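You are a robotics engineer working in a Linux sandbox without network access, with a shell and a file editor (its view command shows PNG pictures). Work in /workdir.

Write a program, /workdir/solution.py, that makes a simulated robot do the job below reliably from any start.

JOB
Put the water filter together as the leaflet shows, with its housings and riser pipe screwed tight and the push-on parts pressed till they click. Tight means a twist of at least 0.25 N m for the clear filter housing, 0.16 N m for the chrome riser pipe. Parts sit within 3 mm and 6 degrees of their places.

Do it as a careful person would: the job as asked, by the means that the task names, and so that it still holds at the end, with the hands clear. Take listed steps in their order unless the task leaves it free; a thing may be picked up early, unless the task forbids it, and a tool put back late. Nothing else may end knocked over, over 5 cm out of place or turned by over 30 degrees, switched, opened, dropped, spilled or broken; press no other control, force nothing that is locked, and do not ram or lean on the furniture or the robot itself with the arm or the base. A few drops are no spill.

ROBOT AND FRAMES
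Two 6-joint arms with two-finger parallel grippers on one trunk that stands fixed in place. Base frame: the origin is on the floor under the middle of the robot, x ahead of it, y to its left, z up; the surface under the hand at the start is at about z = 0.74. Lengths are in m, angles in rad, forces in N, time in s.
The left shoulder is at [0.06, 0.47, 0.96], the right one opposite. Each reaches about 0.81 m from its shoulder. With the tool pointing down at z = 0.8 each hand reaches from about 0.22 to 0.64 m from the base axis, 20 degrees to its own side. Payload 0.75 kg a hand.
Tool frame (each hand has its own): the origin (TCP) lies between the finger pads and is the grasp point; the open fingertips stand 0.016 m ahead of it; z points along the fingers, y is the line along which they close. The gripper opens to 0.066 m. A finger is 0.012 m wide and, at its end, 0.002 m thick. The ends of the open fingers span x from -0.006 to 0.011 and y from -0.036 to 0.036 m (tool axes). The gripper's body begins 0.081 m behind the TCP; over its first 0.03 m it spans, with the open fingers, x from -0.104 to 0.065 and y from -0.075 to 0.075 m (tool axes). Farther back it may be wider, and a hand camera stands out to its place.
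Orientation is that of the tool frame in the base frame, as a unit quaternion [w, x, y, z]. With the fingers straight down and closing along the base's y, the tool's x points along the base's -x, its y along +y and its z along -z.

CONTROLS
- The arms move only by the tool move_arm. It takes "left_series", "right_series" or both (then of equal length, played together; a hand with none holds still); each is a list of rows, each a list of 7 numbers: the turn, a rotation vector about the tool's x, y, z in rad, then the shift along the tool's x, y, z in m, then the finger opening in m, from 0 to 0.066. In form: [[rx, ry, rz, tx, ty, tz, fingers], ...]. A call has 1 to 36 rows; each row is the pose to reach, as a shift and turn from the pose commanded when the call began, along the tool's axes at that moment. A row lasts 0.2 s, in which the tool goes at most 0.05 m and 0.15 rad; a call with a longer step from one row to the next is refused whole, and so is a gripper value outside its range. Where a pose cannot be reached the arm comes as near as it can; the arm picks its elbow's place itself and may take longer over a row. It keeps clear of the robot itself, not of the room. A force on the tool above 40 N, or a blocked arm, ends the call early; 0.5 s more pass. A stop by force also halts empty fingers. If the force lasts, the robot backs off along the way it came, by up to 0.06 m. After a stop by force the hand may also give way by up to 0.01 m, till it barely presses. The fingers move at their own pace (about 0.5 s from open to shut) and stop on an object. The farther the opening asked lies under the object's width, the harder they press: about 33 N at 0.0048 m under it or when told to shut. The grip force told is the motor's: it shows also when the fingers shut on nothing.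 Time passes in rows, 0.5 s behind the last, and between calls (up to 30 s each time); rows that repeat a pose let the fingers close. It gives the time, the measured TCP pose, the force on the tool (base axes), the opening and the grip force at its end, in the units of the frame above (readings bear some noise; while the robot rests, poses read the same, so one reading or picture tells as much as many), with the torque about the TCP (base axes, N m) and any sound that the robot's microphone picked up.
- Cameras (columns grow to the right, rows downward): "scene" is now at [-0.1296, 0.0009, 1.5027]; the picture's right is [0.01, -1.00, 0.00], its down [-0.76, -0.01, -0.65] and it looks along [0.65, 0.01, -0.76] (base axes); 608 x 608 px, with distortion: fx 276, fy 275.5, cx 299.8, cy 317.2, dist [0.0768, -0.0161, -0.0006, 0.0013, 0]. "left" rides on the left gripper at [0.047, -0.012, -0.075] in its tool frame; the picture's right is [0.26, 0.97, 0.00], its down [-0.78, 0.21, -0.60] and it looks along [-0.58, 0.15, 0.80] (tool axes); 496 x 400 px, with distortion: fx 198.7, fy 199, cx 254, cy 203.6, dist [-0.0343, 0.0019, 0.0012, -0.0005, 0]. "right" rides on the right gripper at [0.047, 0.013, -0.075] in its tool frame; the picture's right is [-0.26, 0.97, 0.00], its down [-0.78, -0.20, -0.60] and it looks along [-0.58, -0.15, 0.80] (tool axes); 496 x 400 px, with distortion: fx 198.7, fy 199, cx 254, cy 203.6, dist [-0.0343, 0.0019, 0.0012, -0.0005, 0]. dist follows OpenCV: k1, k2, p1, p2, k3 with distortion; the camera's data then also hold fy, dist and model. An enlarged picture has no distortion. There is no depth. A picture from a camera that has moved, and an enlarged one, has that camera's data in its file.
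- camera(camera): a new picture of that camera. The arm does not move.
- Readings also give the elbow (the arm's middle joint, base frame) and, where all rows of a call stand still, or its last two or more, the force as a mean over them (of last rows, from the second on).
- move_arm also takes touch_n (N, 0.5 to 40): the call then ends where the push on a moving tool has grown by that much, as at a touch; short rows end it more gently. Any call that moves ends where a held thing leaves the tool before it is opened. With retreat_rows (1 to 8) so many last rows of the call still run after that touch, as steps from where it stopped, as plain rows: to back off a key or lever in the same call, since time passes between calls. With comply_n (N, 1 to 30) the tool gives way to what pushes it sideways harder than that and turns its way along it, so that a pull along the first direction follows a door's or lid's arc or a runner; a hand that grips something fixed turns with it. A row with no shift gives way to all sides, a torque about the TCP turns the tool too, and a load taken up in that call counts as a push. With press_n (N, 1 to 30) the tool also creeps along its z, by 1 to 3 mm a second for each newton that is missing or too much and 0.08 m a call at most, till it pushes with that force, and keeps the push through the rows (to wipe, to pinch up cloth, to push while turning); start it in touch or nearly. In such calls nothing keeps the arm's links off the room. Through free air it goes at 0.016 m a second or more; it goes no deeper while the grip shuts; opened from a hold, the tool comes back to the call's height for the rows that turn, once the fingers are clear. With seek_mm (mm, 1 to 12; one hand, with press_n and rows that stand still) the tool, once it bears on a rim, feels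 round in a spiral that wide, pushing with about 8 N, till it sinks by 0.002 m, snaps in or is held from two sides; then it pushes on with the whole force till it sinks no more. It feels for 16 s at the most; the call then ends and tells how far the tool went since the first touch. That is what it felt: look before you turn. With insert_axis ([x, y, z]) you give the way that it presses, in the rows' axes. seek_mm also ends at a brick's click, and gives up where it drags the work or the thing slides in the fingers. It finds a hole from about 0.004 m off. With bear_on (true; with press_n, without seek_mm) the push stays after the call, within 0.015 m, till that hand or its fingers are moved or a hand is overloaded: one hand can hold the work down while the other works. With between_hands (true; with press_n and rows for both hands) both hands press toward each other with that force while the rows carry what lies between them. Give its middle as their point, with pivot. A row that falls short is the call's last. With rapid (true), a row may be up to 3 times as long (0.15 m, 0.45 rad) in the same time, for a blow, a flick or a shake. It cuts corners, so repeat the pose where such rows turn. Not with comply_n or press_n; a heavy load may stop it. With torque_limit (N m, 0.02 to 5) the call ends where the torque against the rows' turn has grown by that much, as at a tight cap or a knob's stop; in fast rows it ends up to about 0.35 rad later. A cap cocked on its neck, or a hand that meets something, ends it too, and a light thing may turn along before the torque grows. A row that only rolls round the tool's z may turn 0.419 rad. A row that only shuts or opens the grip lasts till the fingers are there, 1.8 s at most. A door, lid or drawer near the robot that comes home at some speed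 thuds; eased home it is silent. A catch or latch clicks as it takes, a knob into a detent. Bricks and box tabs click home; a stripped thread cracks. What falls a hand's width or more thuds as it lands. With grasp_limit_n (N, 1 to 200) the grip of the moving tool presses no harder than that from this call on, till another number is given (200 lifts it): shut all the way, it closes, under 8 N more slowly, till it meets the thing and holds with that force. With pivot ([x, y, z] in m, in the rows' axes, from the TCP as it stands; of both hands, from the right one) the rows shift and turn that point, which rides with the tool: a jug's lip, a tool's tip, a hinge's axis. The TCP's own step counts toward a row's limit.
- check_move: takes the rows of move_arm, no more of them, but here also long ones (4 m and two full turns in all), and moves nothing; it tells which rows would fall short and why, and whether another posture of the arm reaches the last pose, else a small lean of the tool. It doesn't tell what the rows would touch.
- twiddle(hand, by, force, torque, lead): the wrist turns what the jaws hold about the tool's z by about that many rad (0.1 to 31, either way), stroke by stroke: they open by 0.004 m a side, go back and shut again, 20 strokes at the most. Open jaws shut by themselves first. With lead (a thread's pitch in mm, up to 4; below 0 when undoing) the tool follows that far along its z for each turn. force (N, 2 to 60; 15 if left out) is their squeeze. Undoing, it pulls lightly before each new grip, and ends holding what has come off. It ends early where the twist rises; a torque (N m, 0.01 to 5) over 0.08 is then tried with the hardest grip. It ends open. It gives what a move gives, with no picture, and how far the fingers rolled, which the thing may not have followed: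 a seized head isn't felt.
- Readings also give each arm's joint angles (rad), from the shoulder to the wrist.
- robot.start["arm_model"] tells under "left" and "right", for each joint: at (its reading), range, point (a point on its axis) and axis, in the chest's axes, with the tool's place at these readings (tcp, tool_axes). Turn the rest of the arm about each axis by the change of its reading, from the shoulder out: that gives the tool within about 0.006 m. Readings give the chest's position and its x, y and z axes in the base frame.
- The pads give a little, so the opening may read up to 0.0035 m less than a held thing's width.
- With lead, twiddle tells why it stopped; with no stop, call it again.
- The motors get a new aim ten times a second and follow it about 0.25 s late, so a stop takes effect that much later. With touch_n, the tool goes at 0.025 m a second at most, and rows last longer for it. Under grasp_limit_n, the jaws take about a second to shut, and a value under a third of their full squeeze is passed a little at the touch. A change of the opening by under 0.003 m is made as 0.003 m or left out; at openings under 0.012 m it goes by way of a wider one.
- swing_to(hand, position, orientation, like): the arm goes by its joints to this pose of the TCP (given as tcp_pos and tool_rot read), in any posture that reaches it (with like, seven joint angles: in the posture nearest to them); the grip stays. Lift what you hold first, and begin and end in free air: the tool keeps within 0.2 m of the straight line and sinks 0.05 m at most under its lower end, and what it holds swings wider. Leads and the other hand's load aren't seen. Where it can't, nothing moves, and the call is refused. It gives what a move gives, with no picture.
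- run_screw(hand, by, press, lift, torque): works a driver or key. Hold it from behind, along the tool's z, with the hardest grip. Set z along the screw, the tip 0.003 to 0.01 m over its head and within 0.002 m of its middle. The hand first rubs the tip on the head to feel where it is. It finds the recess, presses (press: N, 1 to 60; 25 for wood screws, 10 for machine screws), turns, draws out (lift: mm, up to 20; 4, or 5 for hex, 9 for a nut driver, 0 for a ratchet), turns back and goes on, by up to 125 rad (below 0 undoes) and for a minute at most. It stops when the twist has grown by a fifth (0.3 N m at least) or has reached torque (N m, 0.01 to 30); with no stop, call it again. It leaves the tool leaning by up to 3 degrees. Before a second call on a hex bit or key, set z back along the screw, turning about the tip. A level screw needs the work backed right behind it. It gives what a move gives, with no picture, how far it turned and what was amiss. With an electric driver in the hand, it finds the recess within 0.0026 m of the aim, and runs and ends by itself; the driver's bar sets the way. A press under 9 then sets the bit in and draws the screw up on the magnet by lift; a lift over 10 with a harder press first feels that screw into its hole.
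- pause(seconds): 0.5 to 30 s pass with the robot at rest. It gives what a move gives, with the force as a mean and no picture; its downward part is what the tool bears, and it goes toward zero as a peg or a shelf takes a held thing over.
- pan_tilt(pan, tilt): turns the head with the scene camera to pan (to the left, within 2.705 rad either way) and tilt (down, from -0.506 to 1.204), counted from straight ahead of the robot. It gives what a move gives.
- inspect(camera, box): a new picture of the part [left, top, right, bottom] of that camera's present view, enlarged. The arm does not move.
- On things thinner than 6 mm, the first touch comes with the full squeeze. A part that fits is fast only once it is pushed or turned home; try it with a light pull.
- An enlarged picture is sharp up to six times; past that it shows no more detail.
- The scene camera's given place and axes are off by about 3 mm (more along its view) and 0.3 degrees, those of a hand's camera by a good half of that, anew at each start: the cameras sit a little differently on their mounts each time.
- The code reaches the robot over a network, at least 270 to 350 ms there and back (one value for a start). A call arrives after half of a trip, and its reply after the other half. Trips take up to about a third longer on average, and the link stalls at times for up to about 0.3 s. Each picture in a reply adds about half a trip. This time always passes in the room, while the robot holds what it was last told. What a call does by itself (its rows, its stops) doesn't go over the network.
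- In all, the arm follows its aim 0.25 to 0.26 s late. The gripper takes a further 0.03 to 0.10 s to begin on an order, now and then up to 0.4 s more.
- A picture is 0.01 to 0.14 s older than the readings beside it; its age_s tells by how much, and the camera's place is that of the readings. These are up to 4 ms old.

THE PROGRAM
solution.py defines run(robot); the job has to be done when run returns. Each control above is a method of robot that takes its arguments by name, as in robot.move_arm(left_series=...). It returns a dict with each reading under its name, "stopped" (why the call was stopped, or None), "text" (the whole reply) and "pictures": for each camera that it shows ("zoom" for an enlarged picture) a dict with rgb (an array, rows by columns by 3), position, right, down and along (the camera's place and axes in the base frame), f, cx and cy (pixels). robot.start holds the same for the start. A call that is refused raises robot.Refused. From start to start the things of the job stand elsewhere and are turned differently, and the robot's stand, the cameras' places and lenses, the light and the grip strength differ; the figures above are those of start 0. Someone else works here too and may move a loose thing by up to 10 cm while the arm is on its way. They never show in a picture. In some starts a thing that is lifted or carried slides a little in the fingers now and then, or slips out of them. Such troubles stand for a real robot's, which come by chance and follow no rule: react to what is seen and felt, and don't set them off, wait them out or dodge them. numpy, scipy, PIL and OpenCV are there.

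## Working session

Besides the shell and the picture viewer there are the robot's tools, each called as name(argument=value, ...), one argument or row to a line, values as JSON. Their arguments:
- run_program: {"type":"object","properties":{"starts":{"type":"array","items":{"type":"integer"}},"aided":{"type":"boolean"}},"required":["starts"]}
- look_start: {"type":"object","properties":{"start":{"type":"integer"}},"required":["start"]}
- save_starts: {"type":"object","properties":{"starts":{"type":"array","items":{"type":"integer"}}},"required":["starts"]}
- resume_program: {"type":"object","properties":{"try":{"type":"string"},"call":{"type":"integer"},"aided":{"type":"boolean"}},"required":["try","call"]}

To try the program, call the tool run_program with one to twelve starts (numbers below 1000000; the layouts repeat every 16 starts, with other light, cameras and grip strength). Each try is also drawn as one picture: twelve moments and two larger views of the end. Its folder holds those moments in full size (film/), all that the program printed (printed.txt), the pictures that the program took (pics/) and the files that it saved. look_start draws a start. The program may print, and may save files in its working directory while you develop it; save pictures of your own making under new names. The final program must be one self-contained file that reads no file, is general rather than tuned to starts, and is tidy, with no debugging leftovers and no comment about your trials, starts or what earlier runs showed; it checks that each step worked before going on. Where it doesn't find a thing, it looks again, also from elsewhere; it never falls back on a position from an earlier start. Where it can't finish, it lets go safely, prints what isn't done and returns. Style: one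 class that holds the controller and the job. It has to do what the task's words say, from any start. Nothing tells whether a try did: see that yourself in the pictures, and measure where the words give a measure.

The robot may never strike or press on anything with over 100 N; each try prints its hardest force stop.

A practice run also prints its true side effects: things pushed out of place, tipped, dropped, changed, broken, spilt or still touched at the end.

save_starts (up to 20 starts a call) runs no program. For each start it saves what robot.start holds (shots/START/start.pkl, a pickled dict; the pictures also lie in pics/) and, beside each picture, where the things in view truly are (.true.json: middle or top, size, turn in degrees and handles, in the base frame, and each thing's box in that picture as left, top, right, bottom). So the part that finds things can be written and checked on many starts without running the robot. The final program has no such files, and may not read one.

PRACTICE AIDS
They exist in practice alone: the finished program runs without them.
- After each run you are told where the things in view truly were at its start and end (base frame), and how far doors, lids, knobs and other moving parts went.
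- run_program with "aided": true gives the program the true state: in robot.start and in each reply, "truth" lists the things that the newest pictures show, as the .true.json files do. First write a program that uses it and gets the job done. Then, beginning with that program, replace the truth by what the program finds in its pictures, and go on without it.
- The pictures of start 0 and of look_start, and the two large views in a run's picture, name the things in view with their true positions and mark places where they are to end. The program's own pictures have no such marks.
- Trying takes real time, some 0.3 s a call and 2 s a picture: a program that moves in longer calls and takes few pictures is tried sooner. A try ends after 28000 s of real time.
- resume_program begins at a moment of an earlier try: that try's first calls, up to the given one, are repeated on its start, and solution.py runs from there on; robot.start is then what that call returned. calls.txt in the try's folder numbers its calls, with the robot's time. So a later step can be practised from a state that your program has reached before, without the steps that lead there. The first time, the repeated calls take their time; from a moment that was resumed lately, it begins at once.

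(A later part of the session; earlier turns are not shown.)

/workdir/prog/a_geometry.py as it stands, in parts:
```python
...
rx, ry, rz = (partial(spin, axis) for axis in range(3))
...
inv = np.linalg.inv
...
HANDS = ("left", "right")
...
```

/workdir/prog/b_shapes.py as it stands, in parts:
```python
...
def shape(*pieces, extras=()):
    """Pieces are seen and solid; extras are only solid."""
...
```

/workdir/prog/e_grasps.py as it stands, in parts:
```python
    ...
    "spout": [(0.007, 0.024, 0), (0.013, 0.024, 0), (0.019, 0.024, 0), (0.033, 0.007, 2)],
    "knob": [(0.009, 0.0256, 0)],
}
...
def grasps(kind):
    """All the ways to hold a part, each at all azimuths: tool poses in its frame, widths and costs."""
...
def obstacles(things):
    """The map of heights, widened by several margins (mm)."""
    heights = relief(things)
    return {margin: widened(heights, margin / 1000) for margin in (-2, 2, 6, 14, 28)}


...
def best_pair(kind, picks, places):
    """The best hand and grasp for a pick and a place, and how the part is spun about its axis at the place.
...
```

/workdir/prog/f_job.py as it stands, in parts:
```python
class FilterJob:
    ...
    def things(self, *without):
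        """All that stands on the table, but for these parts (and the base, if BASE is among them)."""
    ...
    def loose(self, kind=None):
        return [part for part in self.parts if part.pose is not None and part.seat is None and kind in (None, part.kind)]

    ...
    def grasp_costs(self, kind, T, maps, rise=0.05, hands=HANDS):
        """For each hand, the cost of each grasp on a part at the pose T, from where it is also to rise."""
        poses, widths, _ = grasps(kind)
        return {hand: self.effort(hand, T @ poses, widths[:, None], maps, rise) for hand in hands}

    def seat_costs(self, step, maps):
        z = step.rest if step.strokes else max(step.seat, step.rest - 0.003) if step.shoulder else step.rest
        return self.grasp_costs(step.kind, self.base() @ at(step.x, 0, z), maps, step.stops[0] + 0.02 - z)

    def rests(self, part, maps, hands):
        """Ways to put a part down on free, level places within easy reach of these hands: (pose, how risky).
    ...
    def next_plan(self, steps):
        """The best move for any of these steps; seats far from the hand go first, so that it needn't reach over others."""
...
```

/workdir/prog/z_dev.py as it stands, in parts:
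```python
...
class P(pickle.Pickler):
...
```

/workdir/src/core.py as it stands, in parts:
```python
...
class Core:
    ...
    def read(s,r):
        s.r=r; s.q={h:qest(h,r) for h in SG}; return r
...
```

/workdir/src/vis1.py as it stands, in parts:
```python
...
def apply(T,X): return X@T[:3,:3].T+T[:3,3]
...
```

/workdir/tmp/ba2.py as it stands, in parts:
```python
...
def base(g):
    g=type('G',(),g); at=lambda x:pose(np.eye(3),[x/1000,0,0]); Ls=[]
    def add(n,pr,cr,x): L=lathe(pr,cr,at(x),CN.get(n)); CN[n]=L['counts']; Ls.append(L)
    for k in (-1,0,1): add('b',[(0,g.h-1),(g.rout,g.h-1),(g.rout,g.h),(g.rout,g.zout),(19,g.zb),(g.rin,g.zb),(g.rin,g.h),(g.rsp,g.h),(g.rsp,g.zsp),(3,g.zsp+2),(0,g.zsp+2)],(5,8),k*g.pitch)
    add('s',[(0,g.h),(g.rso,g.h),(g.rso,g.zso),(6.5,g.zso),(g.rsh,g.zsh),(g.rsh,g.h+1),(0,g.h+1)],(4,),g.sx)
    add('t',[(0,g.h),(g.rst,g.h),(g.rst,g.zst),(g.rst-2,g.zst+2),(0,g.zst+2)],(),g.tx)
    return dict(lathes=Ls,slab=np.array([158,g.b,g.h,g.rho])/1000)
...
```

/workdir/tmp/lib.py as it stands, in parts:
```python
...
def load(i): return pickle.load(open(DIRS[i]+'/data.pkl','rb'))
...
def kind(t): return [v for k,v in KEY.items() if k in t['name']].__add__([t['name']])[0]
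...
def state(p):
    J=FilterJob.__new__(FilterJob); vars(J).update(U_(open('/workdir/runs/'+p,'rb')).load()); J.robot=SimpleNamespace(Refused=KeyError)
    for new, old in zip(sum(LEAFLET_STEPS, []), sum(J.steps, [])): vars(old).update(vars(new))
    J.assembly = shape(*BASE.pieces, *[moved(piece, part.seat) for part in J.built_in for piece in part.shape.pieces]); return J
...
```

```bash
cd /workdir; cat > tmp/mc2.py <<'E'
exec(open('/workdir/tmp/lib.py').read())
for f in sorted(glob.glob('/workdir/tmp/mc_*.pkl'))[int(sys.argv[1])::2]:
    run,n,kd,T=pickle.load(open(f,'rb')); J=state(run+'/st/%04d.pkl'%n)
    for a in J.arms.values(): a.unlucky=[]
    step=[s for s in sum(J.steps,[]) if s.kind==kd and not s.done][0]; part=J.loose(kd)[0]; part.pose=T
    maps=obstacles(J.things(part)); c=apply(T,part.shape.centre)
    m=lambda d:' '.join('%s%.1f'%(k[0],(v+grasps(kd)[2]).min()) for k,v in d.items())
    keep=J.loose; J.loose=lambda kind=None: keep(kind) if kind is None else [part]
    s='%s %s %s onbase %s tilt%d | pick %s | free %s | seat %s'%(run[4:],kd,np.round(c*1000),np.round(apply(inv(J.base()),c)[:2]*1000),np.degrees(np.arccos(T[2,2])),m(J.grasp_costs(kd,T,maps)),m(J.grasp_costs(kd,T,obstacles(J.props))),m(J.seat_costs(step,maps)))
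    out=[]
    for k in range(6*len(sys.argv[2:])):
        try: p=J.next_plan([step])
        except RuntimeError: out.append('FAIL'); break
        out.append('%s%s%.0f'%(p.part.kind[:3],p.hand[0],p.cost))
        if p.rest is None: break
        p.part.pose=p.rest@rz(p.spin)
    print(s,*out,flush=True)
E
python tmp/mc2.py 0 > tmp/a.txt & python tmp/mc2.py 1 > tmp/b.txt; wait; cat tmp/a.txt tmp/b.txt | sort -k2,2
```

```text
start51 connector [ 490. -160.  749.] onbase [-125.  -62.] tilt90 | pick linf rinf | free linf r1.1 | seat l2.4 r1.2
start68 connector [594. -67. 749.] onbase [-31. 104.] tilt90 | pick linf rinf | free linf rinf | seat l1.2 rinf
start75 connector [607.  -5. 749.] onbase [-26. 156.] tilt90 | pick linf rinf | free linf rinf | seat l0.8 rinf
start59 housing [507. 230. 766.] onbase [-128.  -81.] tilt91 | pick linf rinf | free l0.6 rinf | seat l0.5 rinf
start58 knob [516.  13. 753.] onbase [ 14. -89.] tilt90 | pick linf rinf | free l1.5 r1.5 | seat l0.9 rinf
start60 knob [ 326. -171.  748.] onbase [ 92. 180.] tilt180 | pick l3.1 r1.8 | free l2.4 r1.8 | seat l0.8 r0.9
start60 knob [371. -90. 748.] onbase [77. 88.] tilt180 | pick linf r2.1 | free l2.0 r1.8 | seat l0.8 r0.9
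start61 knob [ 323. -114.  748.] onbase [ 25. 160.] tilt180 | pick l2.1 r1.8 | free l2.0 r1.8 | seat l0.8 r1.0
start61 knob [ 387. -106.  748.] onbase [-25. 117.] tilt180 | pick l2.8 r1.8 | free l2.0 r1.8 | seat l0.8 r1.0
start62 knob [ 383. -469.  748.] onbase [-114.  459.] tilt180 | pick linf r1.8 | free linf r1.8 | seat l0.8 r0.9
start63 knob [598.  99. 753.] onbase [  59. -124.] tilt90 | pick linf rinf | free l0.5 rinf | seat l0.8 rinf
start64 knob [ 354. -104.  748.] onbase [125. 159.] tilt180 | pick l2.4 r1.8 | free l2.0 r1.8 | seat l0.8 r0.9
start74 knob [576.   1. 748.] onbase [  53. -137.] tilt180 | pick linf r2.5 | free l2.4 r2.5 | seat l1.0 rinf
start63 riser [514.  -8. 751.] onbase [-65. -72.] tilt95 | pick linf rinf | free l4.2 r1.0 | seat l0.0 rinf
start67 riser [645. -47. 751.] onbase [  50. -125.] tilt95 | pick linf rinf | free linf rinf | seat l0.3 rinf
start61 white [ 758. -370.  755.] onbase [-477.  137.] tilt90 | pick linf rinf | free linf rinf | seat l0.2 r0.2
start61 white [ 775. -279.  755.] onbase [-441.   51.] tilt90 | pick linf rinf | free linf rinf | seat l0.2 r0.2
start61 white [ 784. -266.  755.] onbase [-442.   35.] tilt90 | pick linf rinf | free linf rinf | seat l0.2 r0.2
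start61 white [ 796. -249.  780.] onbase [-443.   15.] tilt0 | pick linf rinf | free linf rinf | seat l0.2 r0.2
start68 white [714. -60. 780.] onbase [-144.  150.] tilt0 | pick linf rinf | free linf rinf | seat l0.3 r0.8
```

```bash
cd /workdir && grep "knob.*tilt180" tmp/mc1.txt | awk '{print $NF, $(NF-1), $(NF-2), $(NF-3)}' | tr '\n' ';' | cut -c1-1200; cat > tmp/mc3.py <<'E'
exec(open('/workdir/tmp/lib.py').read())
for f in sorted(glob.glob('/workdir/tmp/mc_*.pkl')):
    run,n,kd,T=pickle.load(open(f,'rb'))
    if kd!='knob' or T[2,2]>-.9: continue
    J=state(run+'/st/%04d.pkl'%n)
    for a in J.arms.values(): a.unlucky=[]
    step=J.steps[-1][0]; part=J.loose(kd)[0]; part.pose=T
    maps=obstacles(J.things(part)); picks=J.grasp_costs(kd,T,maps); places=J.seat_costs(step,maps); P,W,C=grasps(kd)
    ln=np.round(np.arccos(-P[:,0,2,2]),1)
    ok=lambda d:{h[0]:(float(ln[np.isfinite((v+C).min(1))].min()),float(ln[np.isfinite((v+C).min(1))].max())) for h,v in d.items() if np.isfinite((v+C).min())}
    print(run,'picks',ok(picks),'places',ok(places)); seen={}
    for rest,risk in J.rests(part,maps,HANDS):
        if abs(rest[2,2])<.5:
            th=J.grasp_costs(kd,rest,maps); k=tuple(np.round(apply(rest,part.shape.centre)[:2],2).tolist())
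            seen.setdefault(k,[]).append('%.0f/%.0f'%(min(best_pair(kd,picks,th)['cost'],99),min(best_pair(kd,th,places)['cost'],99)))
    for k,v in seen.items(): print(' ',k,*v)
    break
E
python tmp/mc3.py
```

```text
kno1 kno9 h-165 tilt180;kno2 kno10 h-101 tilt180;kno4 kno11 h-173 tilt180;kno1 kno8 h43 tilt180;kno2 kno10 h143 tilt180;kno2 kno18 h-178 tilt180;kno2 kno12 h-58 tilt180;kno1 kno9 h69 tilt180;kno2 kno10 h58 tilt180;kno2 kno9 h-19 tilt180;kno1 kno9 h-153 tilt180;kno1 kno8 h-104 tilt180;kno1 kno9 h0 tilt180;kno1 kno8 h71 tilt180;FAIL h-177 tilt180 -106.];FAIL h58 tilt180 -114.];kno2 kno9 h19 tilt180;kno2 kno10 h20 tilt180;kno2 kno10 h40 tilt180;kno1 kno9 h-158 tilt180;kno2 kno12 h160 tilt180;FAIL h21 tilt180 -171.];kno1 kno9 h83 tilt180;kno2 kno10 h34 tilt180;FAIL h177 tilt180 -90.];kno1 kno9 h-16 tilt180;kno3 kno10 h177 tilt180;kno2 kno10 kno23 h-73;kno1 kno10 h96 tilt180;kno1 kno10 h-135 tilt180;kno1 kno9 h-96 tilt180;FAIL h138 tilt180 -469.];FAIL h14 tilt180 -104.];FAIL h-147 tilt180 1.];kno1 kno9 h18 tilt180;kno2 kno10 h76 tilt180;kno2 kno10 h-140 tilt180;kno1 kno9 h-150 tilt180;kno1 kno9 h-102 tilt180;kno2 kno10 h18 tilt180;kno2 kno9 h90 tilt180;
053_start64 picks {'l': (2.4, 2.8), 'r': (2.4, 3.0)} places {'l': (0.0, 1.4), 'r': (0.0, 1.4)}
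  (0.34, -0.08) 99/2 99/3 99/2 99/3 99/3 99/3 99/2 99/2 99/3 99/2 99/2 99/2
  (0.4, -0.06) 99/3 99/3 99/5 99/3 99/3 99/3 99/2 99/3 99/3 99/2 99/2 99/2
  (0.46, -0.05) 99/3 99/99 99/10 99/4 99/3 99/3 99/2 99/2 99/2 99/2 99/2 99/3
  (0.36, -0.02) 99/5 99/99 99/99 99/99 99/99 99/99 99/99 99/5 99/3 99/1 99/1 99/2
  (0.52, -0.02) 99/99 99/99 99/99 99/99 99/5 99/4 99/2 99/2 99/2 99/1 99/3 99/99
  (0.42, -0.0) 99/99 99/99 99/99 99/99 99/99 99/99 99/99 99/99 99/2 99/1 99/1 99/2
  (0.28, -0.09) 99/1 99/2 99/2 99/2 99/3 99/3 99/3 99/3 99/3 99/2 99/2 99/2
  (0.39, -0.12) 99/2 99/3 99/3 99/2 99/2 99/1 99/2 99/2 99/2 99/2 99/1 99/2
  (0.33, -0.14) 99/2 99/2 99/2 99/2 99/2 99/2 99/2 99/2 99/3 99/2 99/2 99/2
```

```bash
cd /workdir && grep -n '"knob": shape' -A2 prog/b_shapes.py; sed -i 's/"knob": \[(0.009, 0.0256, 0)\],/"knob": [(0.009, 0.0256, 0), (0.005, 0.0256, 1.5)],/' prog/e_grasps.py; sed -i 's/^    run,n,kd,T=pickle.load(open(f,.rb.)); J=/    run,n,kd,T=pickle.load(open(f,"rb"))\n    if kd!="knob": continue\n    J=/' tmp/mc2.py; python tmp/mc2.py 0 x > tmp/a.txt & python tmp/mc2.py 1 x > tmp/b.txt; wait; cat tmp/a.txt tmp/b.txt | sort -k2,2; grep -n "ADVANCE" runs/053_start64/log.txt | cut -c1-60
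```

```text
146:    "knob": shape(lathe([(0, 10), (3.7, 10), (3.7, 0), (12.7, 0), (12.7, 12.7), (10.5, 16), (0, 16)], "blue", (2,))),
147-    "connector": shape(lathe([(0, 12), (9, 12), (9, 27), (8, 28), (4, 28), (4, 32), (4.9, 32), (4.1, 37.2), (4.8, 37.3),
148-                              (3.5, 43), (0, 43)], "orange", (1,)),
start58 knob [516.  13. 753.] onbase [ 14. -89.] tilt90 | pick linf rinf | free l1.5 r1.5 | seat l0.9 rinf FAIL
start60 knob [ 326. -171.  748.] onbase [ 92. 180.] tilt180 | pick l3.1 r1.8 | free l2.4 r1.8 | seat l0.8 r0.9 knor11 knol2
start60 knob [371. -90. 748.] onbase [77. 88.] tilt180 | pick linf r2.1 | free l2.0 r1.8 | seat l0.8 r0.9 knor11 knol2
start61 knob [ 323. -114.  748.] onbase [ 25. 160.] tilt180 | pick l2.1 r1.8 | free l2.0 r1.8 | seat l0.8 r1.0 knol23 knol10 knol1
start61 knob [ 387. -106.  748.] onbase [-25. 117.] tilt180 | pick l2.8 r1.8 | free l2.0 r1.8 | seat l0.8 r1.0 knor11 knol2
start62 knob [ 383. -469.  748.] onbase [-114.  459.] tilt180 | pick linf r1.8 | free linf r1.8 | seat l0.8 r0.9 knor11 knol2
start63 knob [598.  99. 753.] onbase [  59. -124.] tilt90 | pick linf rinf | free l0.5 rinf | seat l0.8 rinf FAIL
start64 knob [ 354. -104.  748.] onbase [125. 159.] tilt180 | pick l2.4 r1.8 | free l2.0 r1.8 | seat l0.8 r0.9 knol10 knol1
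start74 knob [576.   1. 748.] onbase [  53. -137.] tilt180 | pick linf r2.5 | free l2.4 r2.5 | seat l1.0 rinf knor12 knol2
38:  79  148.9  === ADVANCE ring cpu 34 ([0.436, 0.074, 0.76
51: 106  186.0  === ADVANCE ring cpu 37 ([0.436, 0.074, 0.76
65: 136  233.5  === ADVANCE ring cpu 39 ([0.436, 0.074, 0.76
78: 166  287.7  === ADVANCE white cpu 41 ([0.436, 0.074, 0.7
92: 197  340.1  === ADVANCE black cpu 44 ([0.436, 0.074, 0.7
106: 227  383.0  === ADVANCE green cpu 47 ([0.436, 0.074, 0.
122: 259  426.5  === ADVANCE housing cpu 50 ([0.436, 0.074, 
153: 433  734.9  === ADVANCE housing cpu 59 ([0.433, 0.086, 
181: 552  978.0  === ADVANCE housing cpu 67 ([0.433, 0.086, 
207: 696 1249.2  === ADVANCE connector cpu 77 ([0.433, 0.086
217: 716 1288.2  === ADVANCE connector cpu 79 ([0.433, 0.086
240: 762 1368.3  === ADVANCE riser cpu 82 ([0.433, 0.086, 0.
269: 973 1767.8  === ADVANCE spout cpu 94 ([0.433, 0.085, 0.
285:1008 1823.9  === ADVANCE knob cpu 98 ([0.433, 0.085, 0.7
```

```bash
cd /workdir && ls && cat build.sh && wc -l prog/*.py
```

```text
__pycache__
bak
build.sh
cfg.json
data
mk.sh
pics
prog
runs
shots
solution.py
src
start0
tmp
tools.sh
#!/bin/bash
# build.sh dev '{"until":"white"}' | build.sh final
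cd /workdir
if [ "$1" = dev ]; then
  echo "${2:-{\}}" > cfg.json
  (echo "import os; os.environ['OMP_NUM_THREADS']=os.environ['OPENBLAS_NUM_THREADS']='1'"; cat prog/[a-f]_*.py prog/z_dev.py) > solution.py
else cat prog/[a-f]_*.py > solution.py; fi
python3 -m py_compile solution.py
   245 prog/a_geometry.py
   156 prog/b_shapes.py
   199 prog/c_vision.py
   222 prog/d_survey.py
   132 prog/e_grasps.py
   988 prog/f_job.py
   164 prog/z_dev.py
  2106 total
```

```bash
cd /workdir && cat prog/z_dev.py && cat tmp/e40.py && cat tmp/e39.py && ls runs | tail -40
```

```text
# ================================================================ development only
import pickle, time, traceback, io, json, os
np.set_printoptions(precision=1, suppress=True, linewidth=200)
KEY = {'base': 'base', 'ring': 'ring', 'white s': 'white', 'black': 'black', 'green m': 'green', 'clear': 'housing', 'riser': 'riser',
       'spout': 'spout', 'knob': 'knob', 'connector': 'connector'}
def tkind(t): return ([v for k, v in KEY.items() if k in t['name']] + [t['name']])[0]
NAMED = {**SHAPES, 'BASE': BASE, 'GB': GREEN_BOARD, 'BB': BEIGE_BOARD, 'LEAF': LEAFLET}
CFG = json.load(open('/workdir/cfg.json'))
LOG = open('log.txt', 'w', buffering=1)
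DEV = SimpleNamespace(t=0, n=0, truth=[], pics=0, job=None, depth=0, views=[])
def log(*a): print('%4d %6.1f %s' % (DEV.n, DEV.t, ' ' * DEV.depth), *a, file=LOG)

class Proxy:
    def __init__(s, robot): s.r, s.start, s.Refused = robot, robot.start, robot.Refused
    def __getattr__(s, name):
        f = getattr(s.r, name)
        def call(**k):
            try: r = f(**k)
            except s.Refused as e:
                DEV.n += CFG.get('count_refused', 0); log('REFUSED', name, str(e)[:300]); raise
            DEV.n += 1; DEV.t = r.get('time_s', DEV.t)
            if r.get('truth'):
                new = r['truth']; DEV.truth = new + [t for t in DEV.truth if not any(t['name'] == a['name'] and (norm(np.subtract(t['centre'], a['centre'])) < .03 or tkind(t) not in ('ring', 'housing')) for a in new)]
            if r.get('heard'): log('HEARD', r['heard'])
            if r.get('stopped') or 'out of reach' in r['text']: log('STOP', name, r.get('stopped'), '|', ' '.join(l for l in r['text'].split('\n') if 'reach' in l or 'stop' in l)[:400])
            return r
        return call

def vs_truth(kind, T, thing=None):
    thing = thing or SHAPES[kind]; c = apply(T, thing.centre); L = [t for t in DEV.truth if tkind(t) == kind]
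    if not L: return 'no truth'
    t = min(L, key=lambda t: norm(t['centre'] - c)); B = [t for t in DEV.truth if tkind(t) == 'base']
    e = (DEV.job.base()[:3, 3] + .024 * UP - B[0]['centre']) if B else 0
    return 'd=%s%s tilt %d/%d' % ((c - t['centre'] - e) * 1000, '' if B else '(abs)', np.degrees(np.arccos(min(T[2, 2], 1))), t['tilt'])

def on_base(kind, P):
    B = [t for t in DEV.truth if tkind(t) == 'base']
    if not B: return ''
    T = at(*B[0]['centre'][:2], TABLE) @ rz(np.radians(B[0]['yaw']))
    L = [(apply(inv(T), np.array(t['centre'])), t) for t in DEV.truth if tkind(t) == kind]
    return ' '.join('%s t%d y%d' % (np.round(p * 1000), t['tilt'], np.degrees(wrap(np.radians(t['yaw'] - B[0]['yaw'])))) for p, t in L if norm(p[:2]) < .2 and abs(p[1]) < .07 and norm(t['centre'] - P[:3, 3]) < .06)

def overlay(tag, views, thing, T, size=360):
    ims = []
    for v in views:
        k = 2; im = cv2.resize(v.rgb, None, fx=k, fy=k, interpolation=cv2.INTER_CUBIC)
        for p in seen_edges(v, thing, T)[1][:, 1::2].reshape(-1, 2): cv2.circle(im, (int(round((p[0] + .5) * k - .5)), int(round((p[1] + .5) * k - .5))), 1, (255, 0, 255), -1)
        c = apply(T, thing.centre); half = min(max(1.5 * thing.radius, .045) * scale_at(v, c) * k, 600); u = project(v, c) * k; s = size / 2 / half
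        ims.append(cv2.warpAffine(cv2.GaussianBlur(im, (0, 0), max(.3, .35 / s)), np.array([[s, 0, size / 2 - s * u[0]], [0, s, size / 2 - s * u[1]]]), (size, size)))
    os.makedirs('ov', exist_ok=True); cv2.imwrite('ov/%04d_%s.jpg' % (DEV.n, tag), np.hstack(ims)[..., ::-1], [cv2.IMWRITE_JPEG_QUALITY, 88])

class P(pickle.Pickler):
    def persistent_id(s, o):
        if isinstance(o, SimpleNamespace):
            for k, v in NAMED.items():
                if v is o: return k
class U(pickle.Unpickler):
    def persistent_load(s, k): return NAMED[k]

_track, _locate, _large = track, locate, locate_large
def track(views, thing, T, prior):
    r = _track(views, thing, T, prior); DEV.fit, DEV.views = r, views
    name = ([k for k, v in NAMED.items() if v is thing] + ['BASE'])[0]
    if name != 'BASE' and CFG.get('ov', 1) or r.quality < .3: overlay(name, views, thing, r.pose)
    if name != 'BASE': log('track', name, ''.join(v.camera[0] for v in views), 'q%.2f n%d' % (r.quality, r.count), 'off', np.int32(r.offset[:3] * 1000), r.offset[3:] * 1000, vs_truth(name, r.pose), on_base(name, r.pose))
    return r
def locate(views, paints, kind, seed, heights):
    r = _locate(views, paints, kind, seed, heights)
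    log('locate', kind, ''.join(v.camera[0] for v in views), '%.2f' % r[0], '' if r[1] is None else vs_truth(kind, r[1]))
    if r[1] is not None: overlay('loc_' + kind, views, SHAPES[kind], r[1])
    return r
def locate_large(view, paints, thing, span):
    r = _large(view, paints, thing, span); log('large', ([k for k, v in NAMED.items() if v is thing] + ['BASE'])[0], '%.2f' % r[0], '' if r[1] is None else (r[1][:2, 3] * 1000, round(np.degrees(bearing(r[1][:3, 0])))))
    return r

def desc(G): return 'lean%.1f%s az%.1f z%.0f' % (np.arccos(np.clip(-G[2, 2], -1, 1)), 'u' if G[2, 0] > 0 else 'd', bearing(G[:3, 2]), G[2, 3] * 1000)

class Dev(FilterJob):
    def sight(s, view):
        b = s.state.copy(); ok = super().sight(view); f = DEV.fit
        if not ok or CFG.get('sight', 0) or norm(f.offset[3:]) > .002: log('sight', view.camera, ok, 'q%.2f n%d' % (f.quality, f.count), 'off', f.offset * 1000)
        return ok
    def calibrate(s, hand):
        super().calibrate(hand); log('cal', hand, s.state[SLOTS[hand]] * 1000, 'base', s.state[:3] * 1000, vs_truth('base', s.base(), SimpleNamespace(centre=.024 * UP)))
    def next_plan(s, steps):
        t = time.process_time(); p = super().next_plan(steps)
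        log('PLAN', p.part.kind, p.step.x if hasattr(p, 'step') else 'ASIDE', p.hand, '%.1f' % p.cost, desc(p.grasp), 'spin %.2f' % p.spin, 'rest' if p.rest is not None else '', '%.1fs' % (time.process_time() - t)); return p
    def plan_strokes(s, part, how):
        r = super().plan_strokes(part, how); log('strokes', r[0], desc(r[1]), '%.1f' % r[3]); return r
    def resync(s, hand):
        log('resync', hand, s.arms[hand].bias * 1000); super().resync(hand)
    def twist(s, hand):
        r = super().twist(hand); DEV.tw.append(round(r, 2)); return r
    def recover(s):
        DEV.mis = getattr(DEV, 'mis', 0) + 1
        if DEV.mis > CFG.get('mis', 99): raise KeyboardInterrupt
        super().recover()
    def turn(s, step, how, angle):
        DEV.tw = []; a = bearing(step.part.seat[:3, 0]); z = step.part.seat[2, 3]
        try: return super().turn(step, how, angle)
        finally: log('turned', step.kind, 'dz %.1f' % ((z - step.part.seat[2, 3]) * 1000), 'twist', *DEV.tw)
    def press(s, hand, T, newtons):
        super().press(hand, T, newtons); log('press', newtons, 'dz', (s.tool(hand)[:3, 3] - T[:3, 3]) * 1000, 'F', np.array(s.reading[hand + '_ft_force']), 'op', s.reading[hand + '_opening'])
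    def grip(s, hand, opening, squeeze=200):
        super().grip(hand, opening, squeeze)
        if opening == 0 and hasattr(DEV, 'tw'): DEV.tw.append('|%.2f|' % FilterJob.twist(s, hand))
        if opening == 0 and DEV.quiet < 2: log('grip', s.reading[hand + '_opening'], s.reading[hand + '_grip_force'])
        DEV.quiet += 1 - 2 * (opening > 0) * 0
    def settle(s, hand, T, tolerance, *a):
        super().settle(hand, T, tolerance, *a); m = (s.tool(hand) - T)[:3, 3]
        if norm(m) > 2 * tolerance: log('unsettled', m * 1000, 'tol', tolerance * 1000, 'q', np.round(s.arms[hand].q * 100), 'err', (s.arms[hand].q - s.joints(hand, T)) * 1000, 'bias', s.arms[hand].bias * 1000, 'lead', (s.arms[hand].command - s.arms[hand].q - slack(hand, s.arms[hand].q)[0]) * 1000)
    def close_in(s, hand, T):
        F, mv = [], s.move
        def move(*a, **k): mv(*a, **k); F.append(np.array(s.reading[hand + '_ft_force']))
        s.move = move
        try: super().close_in(hand, T)
        finally: del s.move
        log('closein', len(F), 'dFz', np.array(F)[1:, 2] - F[0][2], 'F', F[-1], 'miss', (inv(T) @ s.tool(hand))[:3, 3] * 1000)
    def creep(s, hand, rise):
        T, n = s.tool(hand), DEV.n; r = super().creep(hand, rise); log('creep', DEV.n - n, (s.tool(hand) - T)[:3, 3] * 1000, 'F', np.array(s.reading[hand + '_ft_force'])); return r
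    def advance(s, steps):
        os.makedirs('st', exist_ok=True); d = {k: v for k, v in vars(s).items() if k not in ('robot', 'assembly') and not callable(v)}
        with open('st/%04d.pkl' % DEV.n, 'wb') as f: P(f).dump(d)
        log('=== ADVANCE', steps[0].kind, 'cpu %.0f' % time.process_time(), *[(t['centre'], t['yaw']) for t in DEV.truth if tkind(t) == 'base'])
        if steps[0].kind == CFG.get('until') or DEV.t > CFG.get('tmax', 1e9): raise KeyboardInterrupt
        super().advance(steps)
    def prepare(s):
        if CFG.get('resume'):
            d = U(open(CFG['resume'], 'rb')).load(); vars(s).update(d); DEV.n = int(os.path.basename(CFG['resume'])[:4]); s.note(s.robot.r.pause(seconds=.5)); DEV.n += 1
            s.assembly = shape(*BASE.pieces, *[moved(piece, part.seat) for part in s.built_in for piece in part.shape.pieces])
            for new, old in zip(sum(LEAFLET_STEPS, []), sum(s.steps, [])): vars(old).update({'turned': 0, 'fast': False, **vars(old), **vars(new)})
            for arm in s.arms.values(): vars(arm).update({"halted": False, "unlucky": [], "white": np.array([1.5, 1.5, 1.5]), **vars(arm)})
            for part in s.parts: vars(part).update({"missed": [], **vars(part)})
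            raise Resumed
        super().prepare()
class Resumed(Exception): pass

def traced(name):
    f = getattr(Dev, name)
    def g(s, *a, **k):
        log(name, *[x if isinstance(x, (str, int, float)) else getattr(x, 'kind', '') for x in a]); DEV.depth += 1; DEV.quiet = 0
        try: return f(s, *a, **k)
        except RuntimeError as e:
            if not getattr(e, 'told', 0): log('MISHAP', e); e.told = 1
            raise
        finally: DEV.depth -= 1
    setattr(Dev, name, g)
for name in 'rethread survey take put_down insert lower push_home turn seat_of secure drag recover review set_aside finish'.split():
    if hasattr(Dev, name): traced(name)

def run(robot):
    job = DEV.job = Dev.__new__(Dev) if CFG.get('resume') else Dev(Proxy(robot)); DEV.quiet = 0; job.robot = Proxy(robot); job.snapped = False
    try:
        if CFG.get('resume'):
            try: job.prepare()
            except Resumed: job.prepare = lambda: None
        if CFG.get('exp'): exec(open(CFG['exp']).read(), globals()); experiment(job)
        else: job.run()
    except KeyboardInterrupt: log('until')
    except Exception: log('CRASH', traceback.format_exc()); print(traceback.format_exc()[-600:])
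    import resource
    log('END cpu %.0f mem %d' % (time.process_time(), resource.getrusage(0).ru_maxrss / 1000), 'undone', [s.kind for s in sum(job.steps, []) if not s.done])
def experiment(s):
    s.prepare = lambda: None; CFG['until'] = 'connector'; N = dict(take=0, blind=0)
    grip, move, measure = s.grip, s.move, s.measure_load
    take = s.take
    def weak_take(plan):
        N['take'] += 1
        if N['take'] > 1: return take(plan)
        s.grip = lambda hand, opening, squeeze=200: grip(hand, opening, 2)
        ok = take(plan); del s.grip
        move(plan.hand, at(z=.06) @ s.tool(plan.hand)); s.robot.pause(seconds=2); s.grip(plan.hand, 0.03); s.grip(plan.hand, 0)
        return ok
    s.take = weak_take
    def blind(hand, views, slip):
        if N['take'] == 2: log('BLIND'); return False
        return measure(hand, views, slip)
    s.measure_load = blind
    s.run()
def experiment(s):
    step = s.steps[3][0]; part = s.loose('connector')[0]; rng = np.random.default_rng(1)
    def fetch(goal_fn):
        for k in range(4):
            try:
                p = goal_fn()
                if p is None: return False
                if s.take(p): s.put_down(p.hand, p.rest @ rz(p.spin)); return True
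            except RuntimeError as e:
                log('EXPFAIL', e); s.recover()
    def to(x, y, h):
        def f():
            if part.pose is None: raise RuntimeError('lost')
            maps = obstacles(s.things(part)); maps[14] = maps[6]; rest = at(x, y, TABLE) @ rz(np.radians(h)) @ laid(part.shape, ry(PI / 2))
            b = best_pair('connector', s.grasp_costs('connector', part.pose, maps), s.grasp_costs('connector', rest, maps))
            log('TO', x, y, h, b['hand'], '%.1f' % b['cost'], desc(b['grasp']))
            return None if b['cost'] == np.inf else SimpleNamespace(**b, start=part.pose, rest=rest, part=part, step=step)
        return f
    def out():
        p = s.next_plan([step])
        if p.rest is None: return to(.31, .19, 240)()
        return p
    fetch(out)
    for x, y, h in ((.258, .078, 210), (.245, .09, 180), (.275, .078, 150), (.258, .078, 240), (.245, .0, 180), (.258, .0, 90), (.29, .078, 270), (.245, .2, 150)):
        if fetch(to(x, y, h)): s.recover(); fetch(out)
    s.prepare = lambda: None; CFG['until'] = 'riser'; s.run()
051_start62
051_start63
051_start66
051_start67
052_start61
053_start61
053_start64
053_start67
053_start68
053_start70
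053_start72
053_start74
053_start75
053_start79
053_start82
054_start67
055_start68
056_start83
056_start84
056_start85
056_start86
056_start87
056_start88
056_start89
056_start90
056_start91
056_start92
057_start70
058_start100
058_start102
058_start106
058_start93
058_start94
058_start95
058_start96
058_start97
058_start98
058_start99
059_start74
060_start74
```

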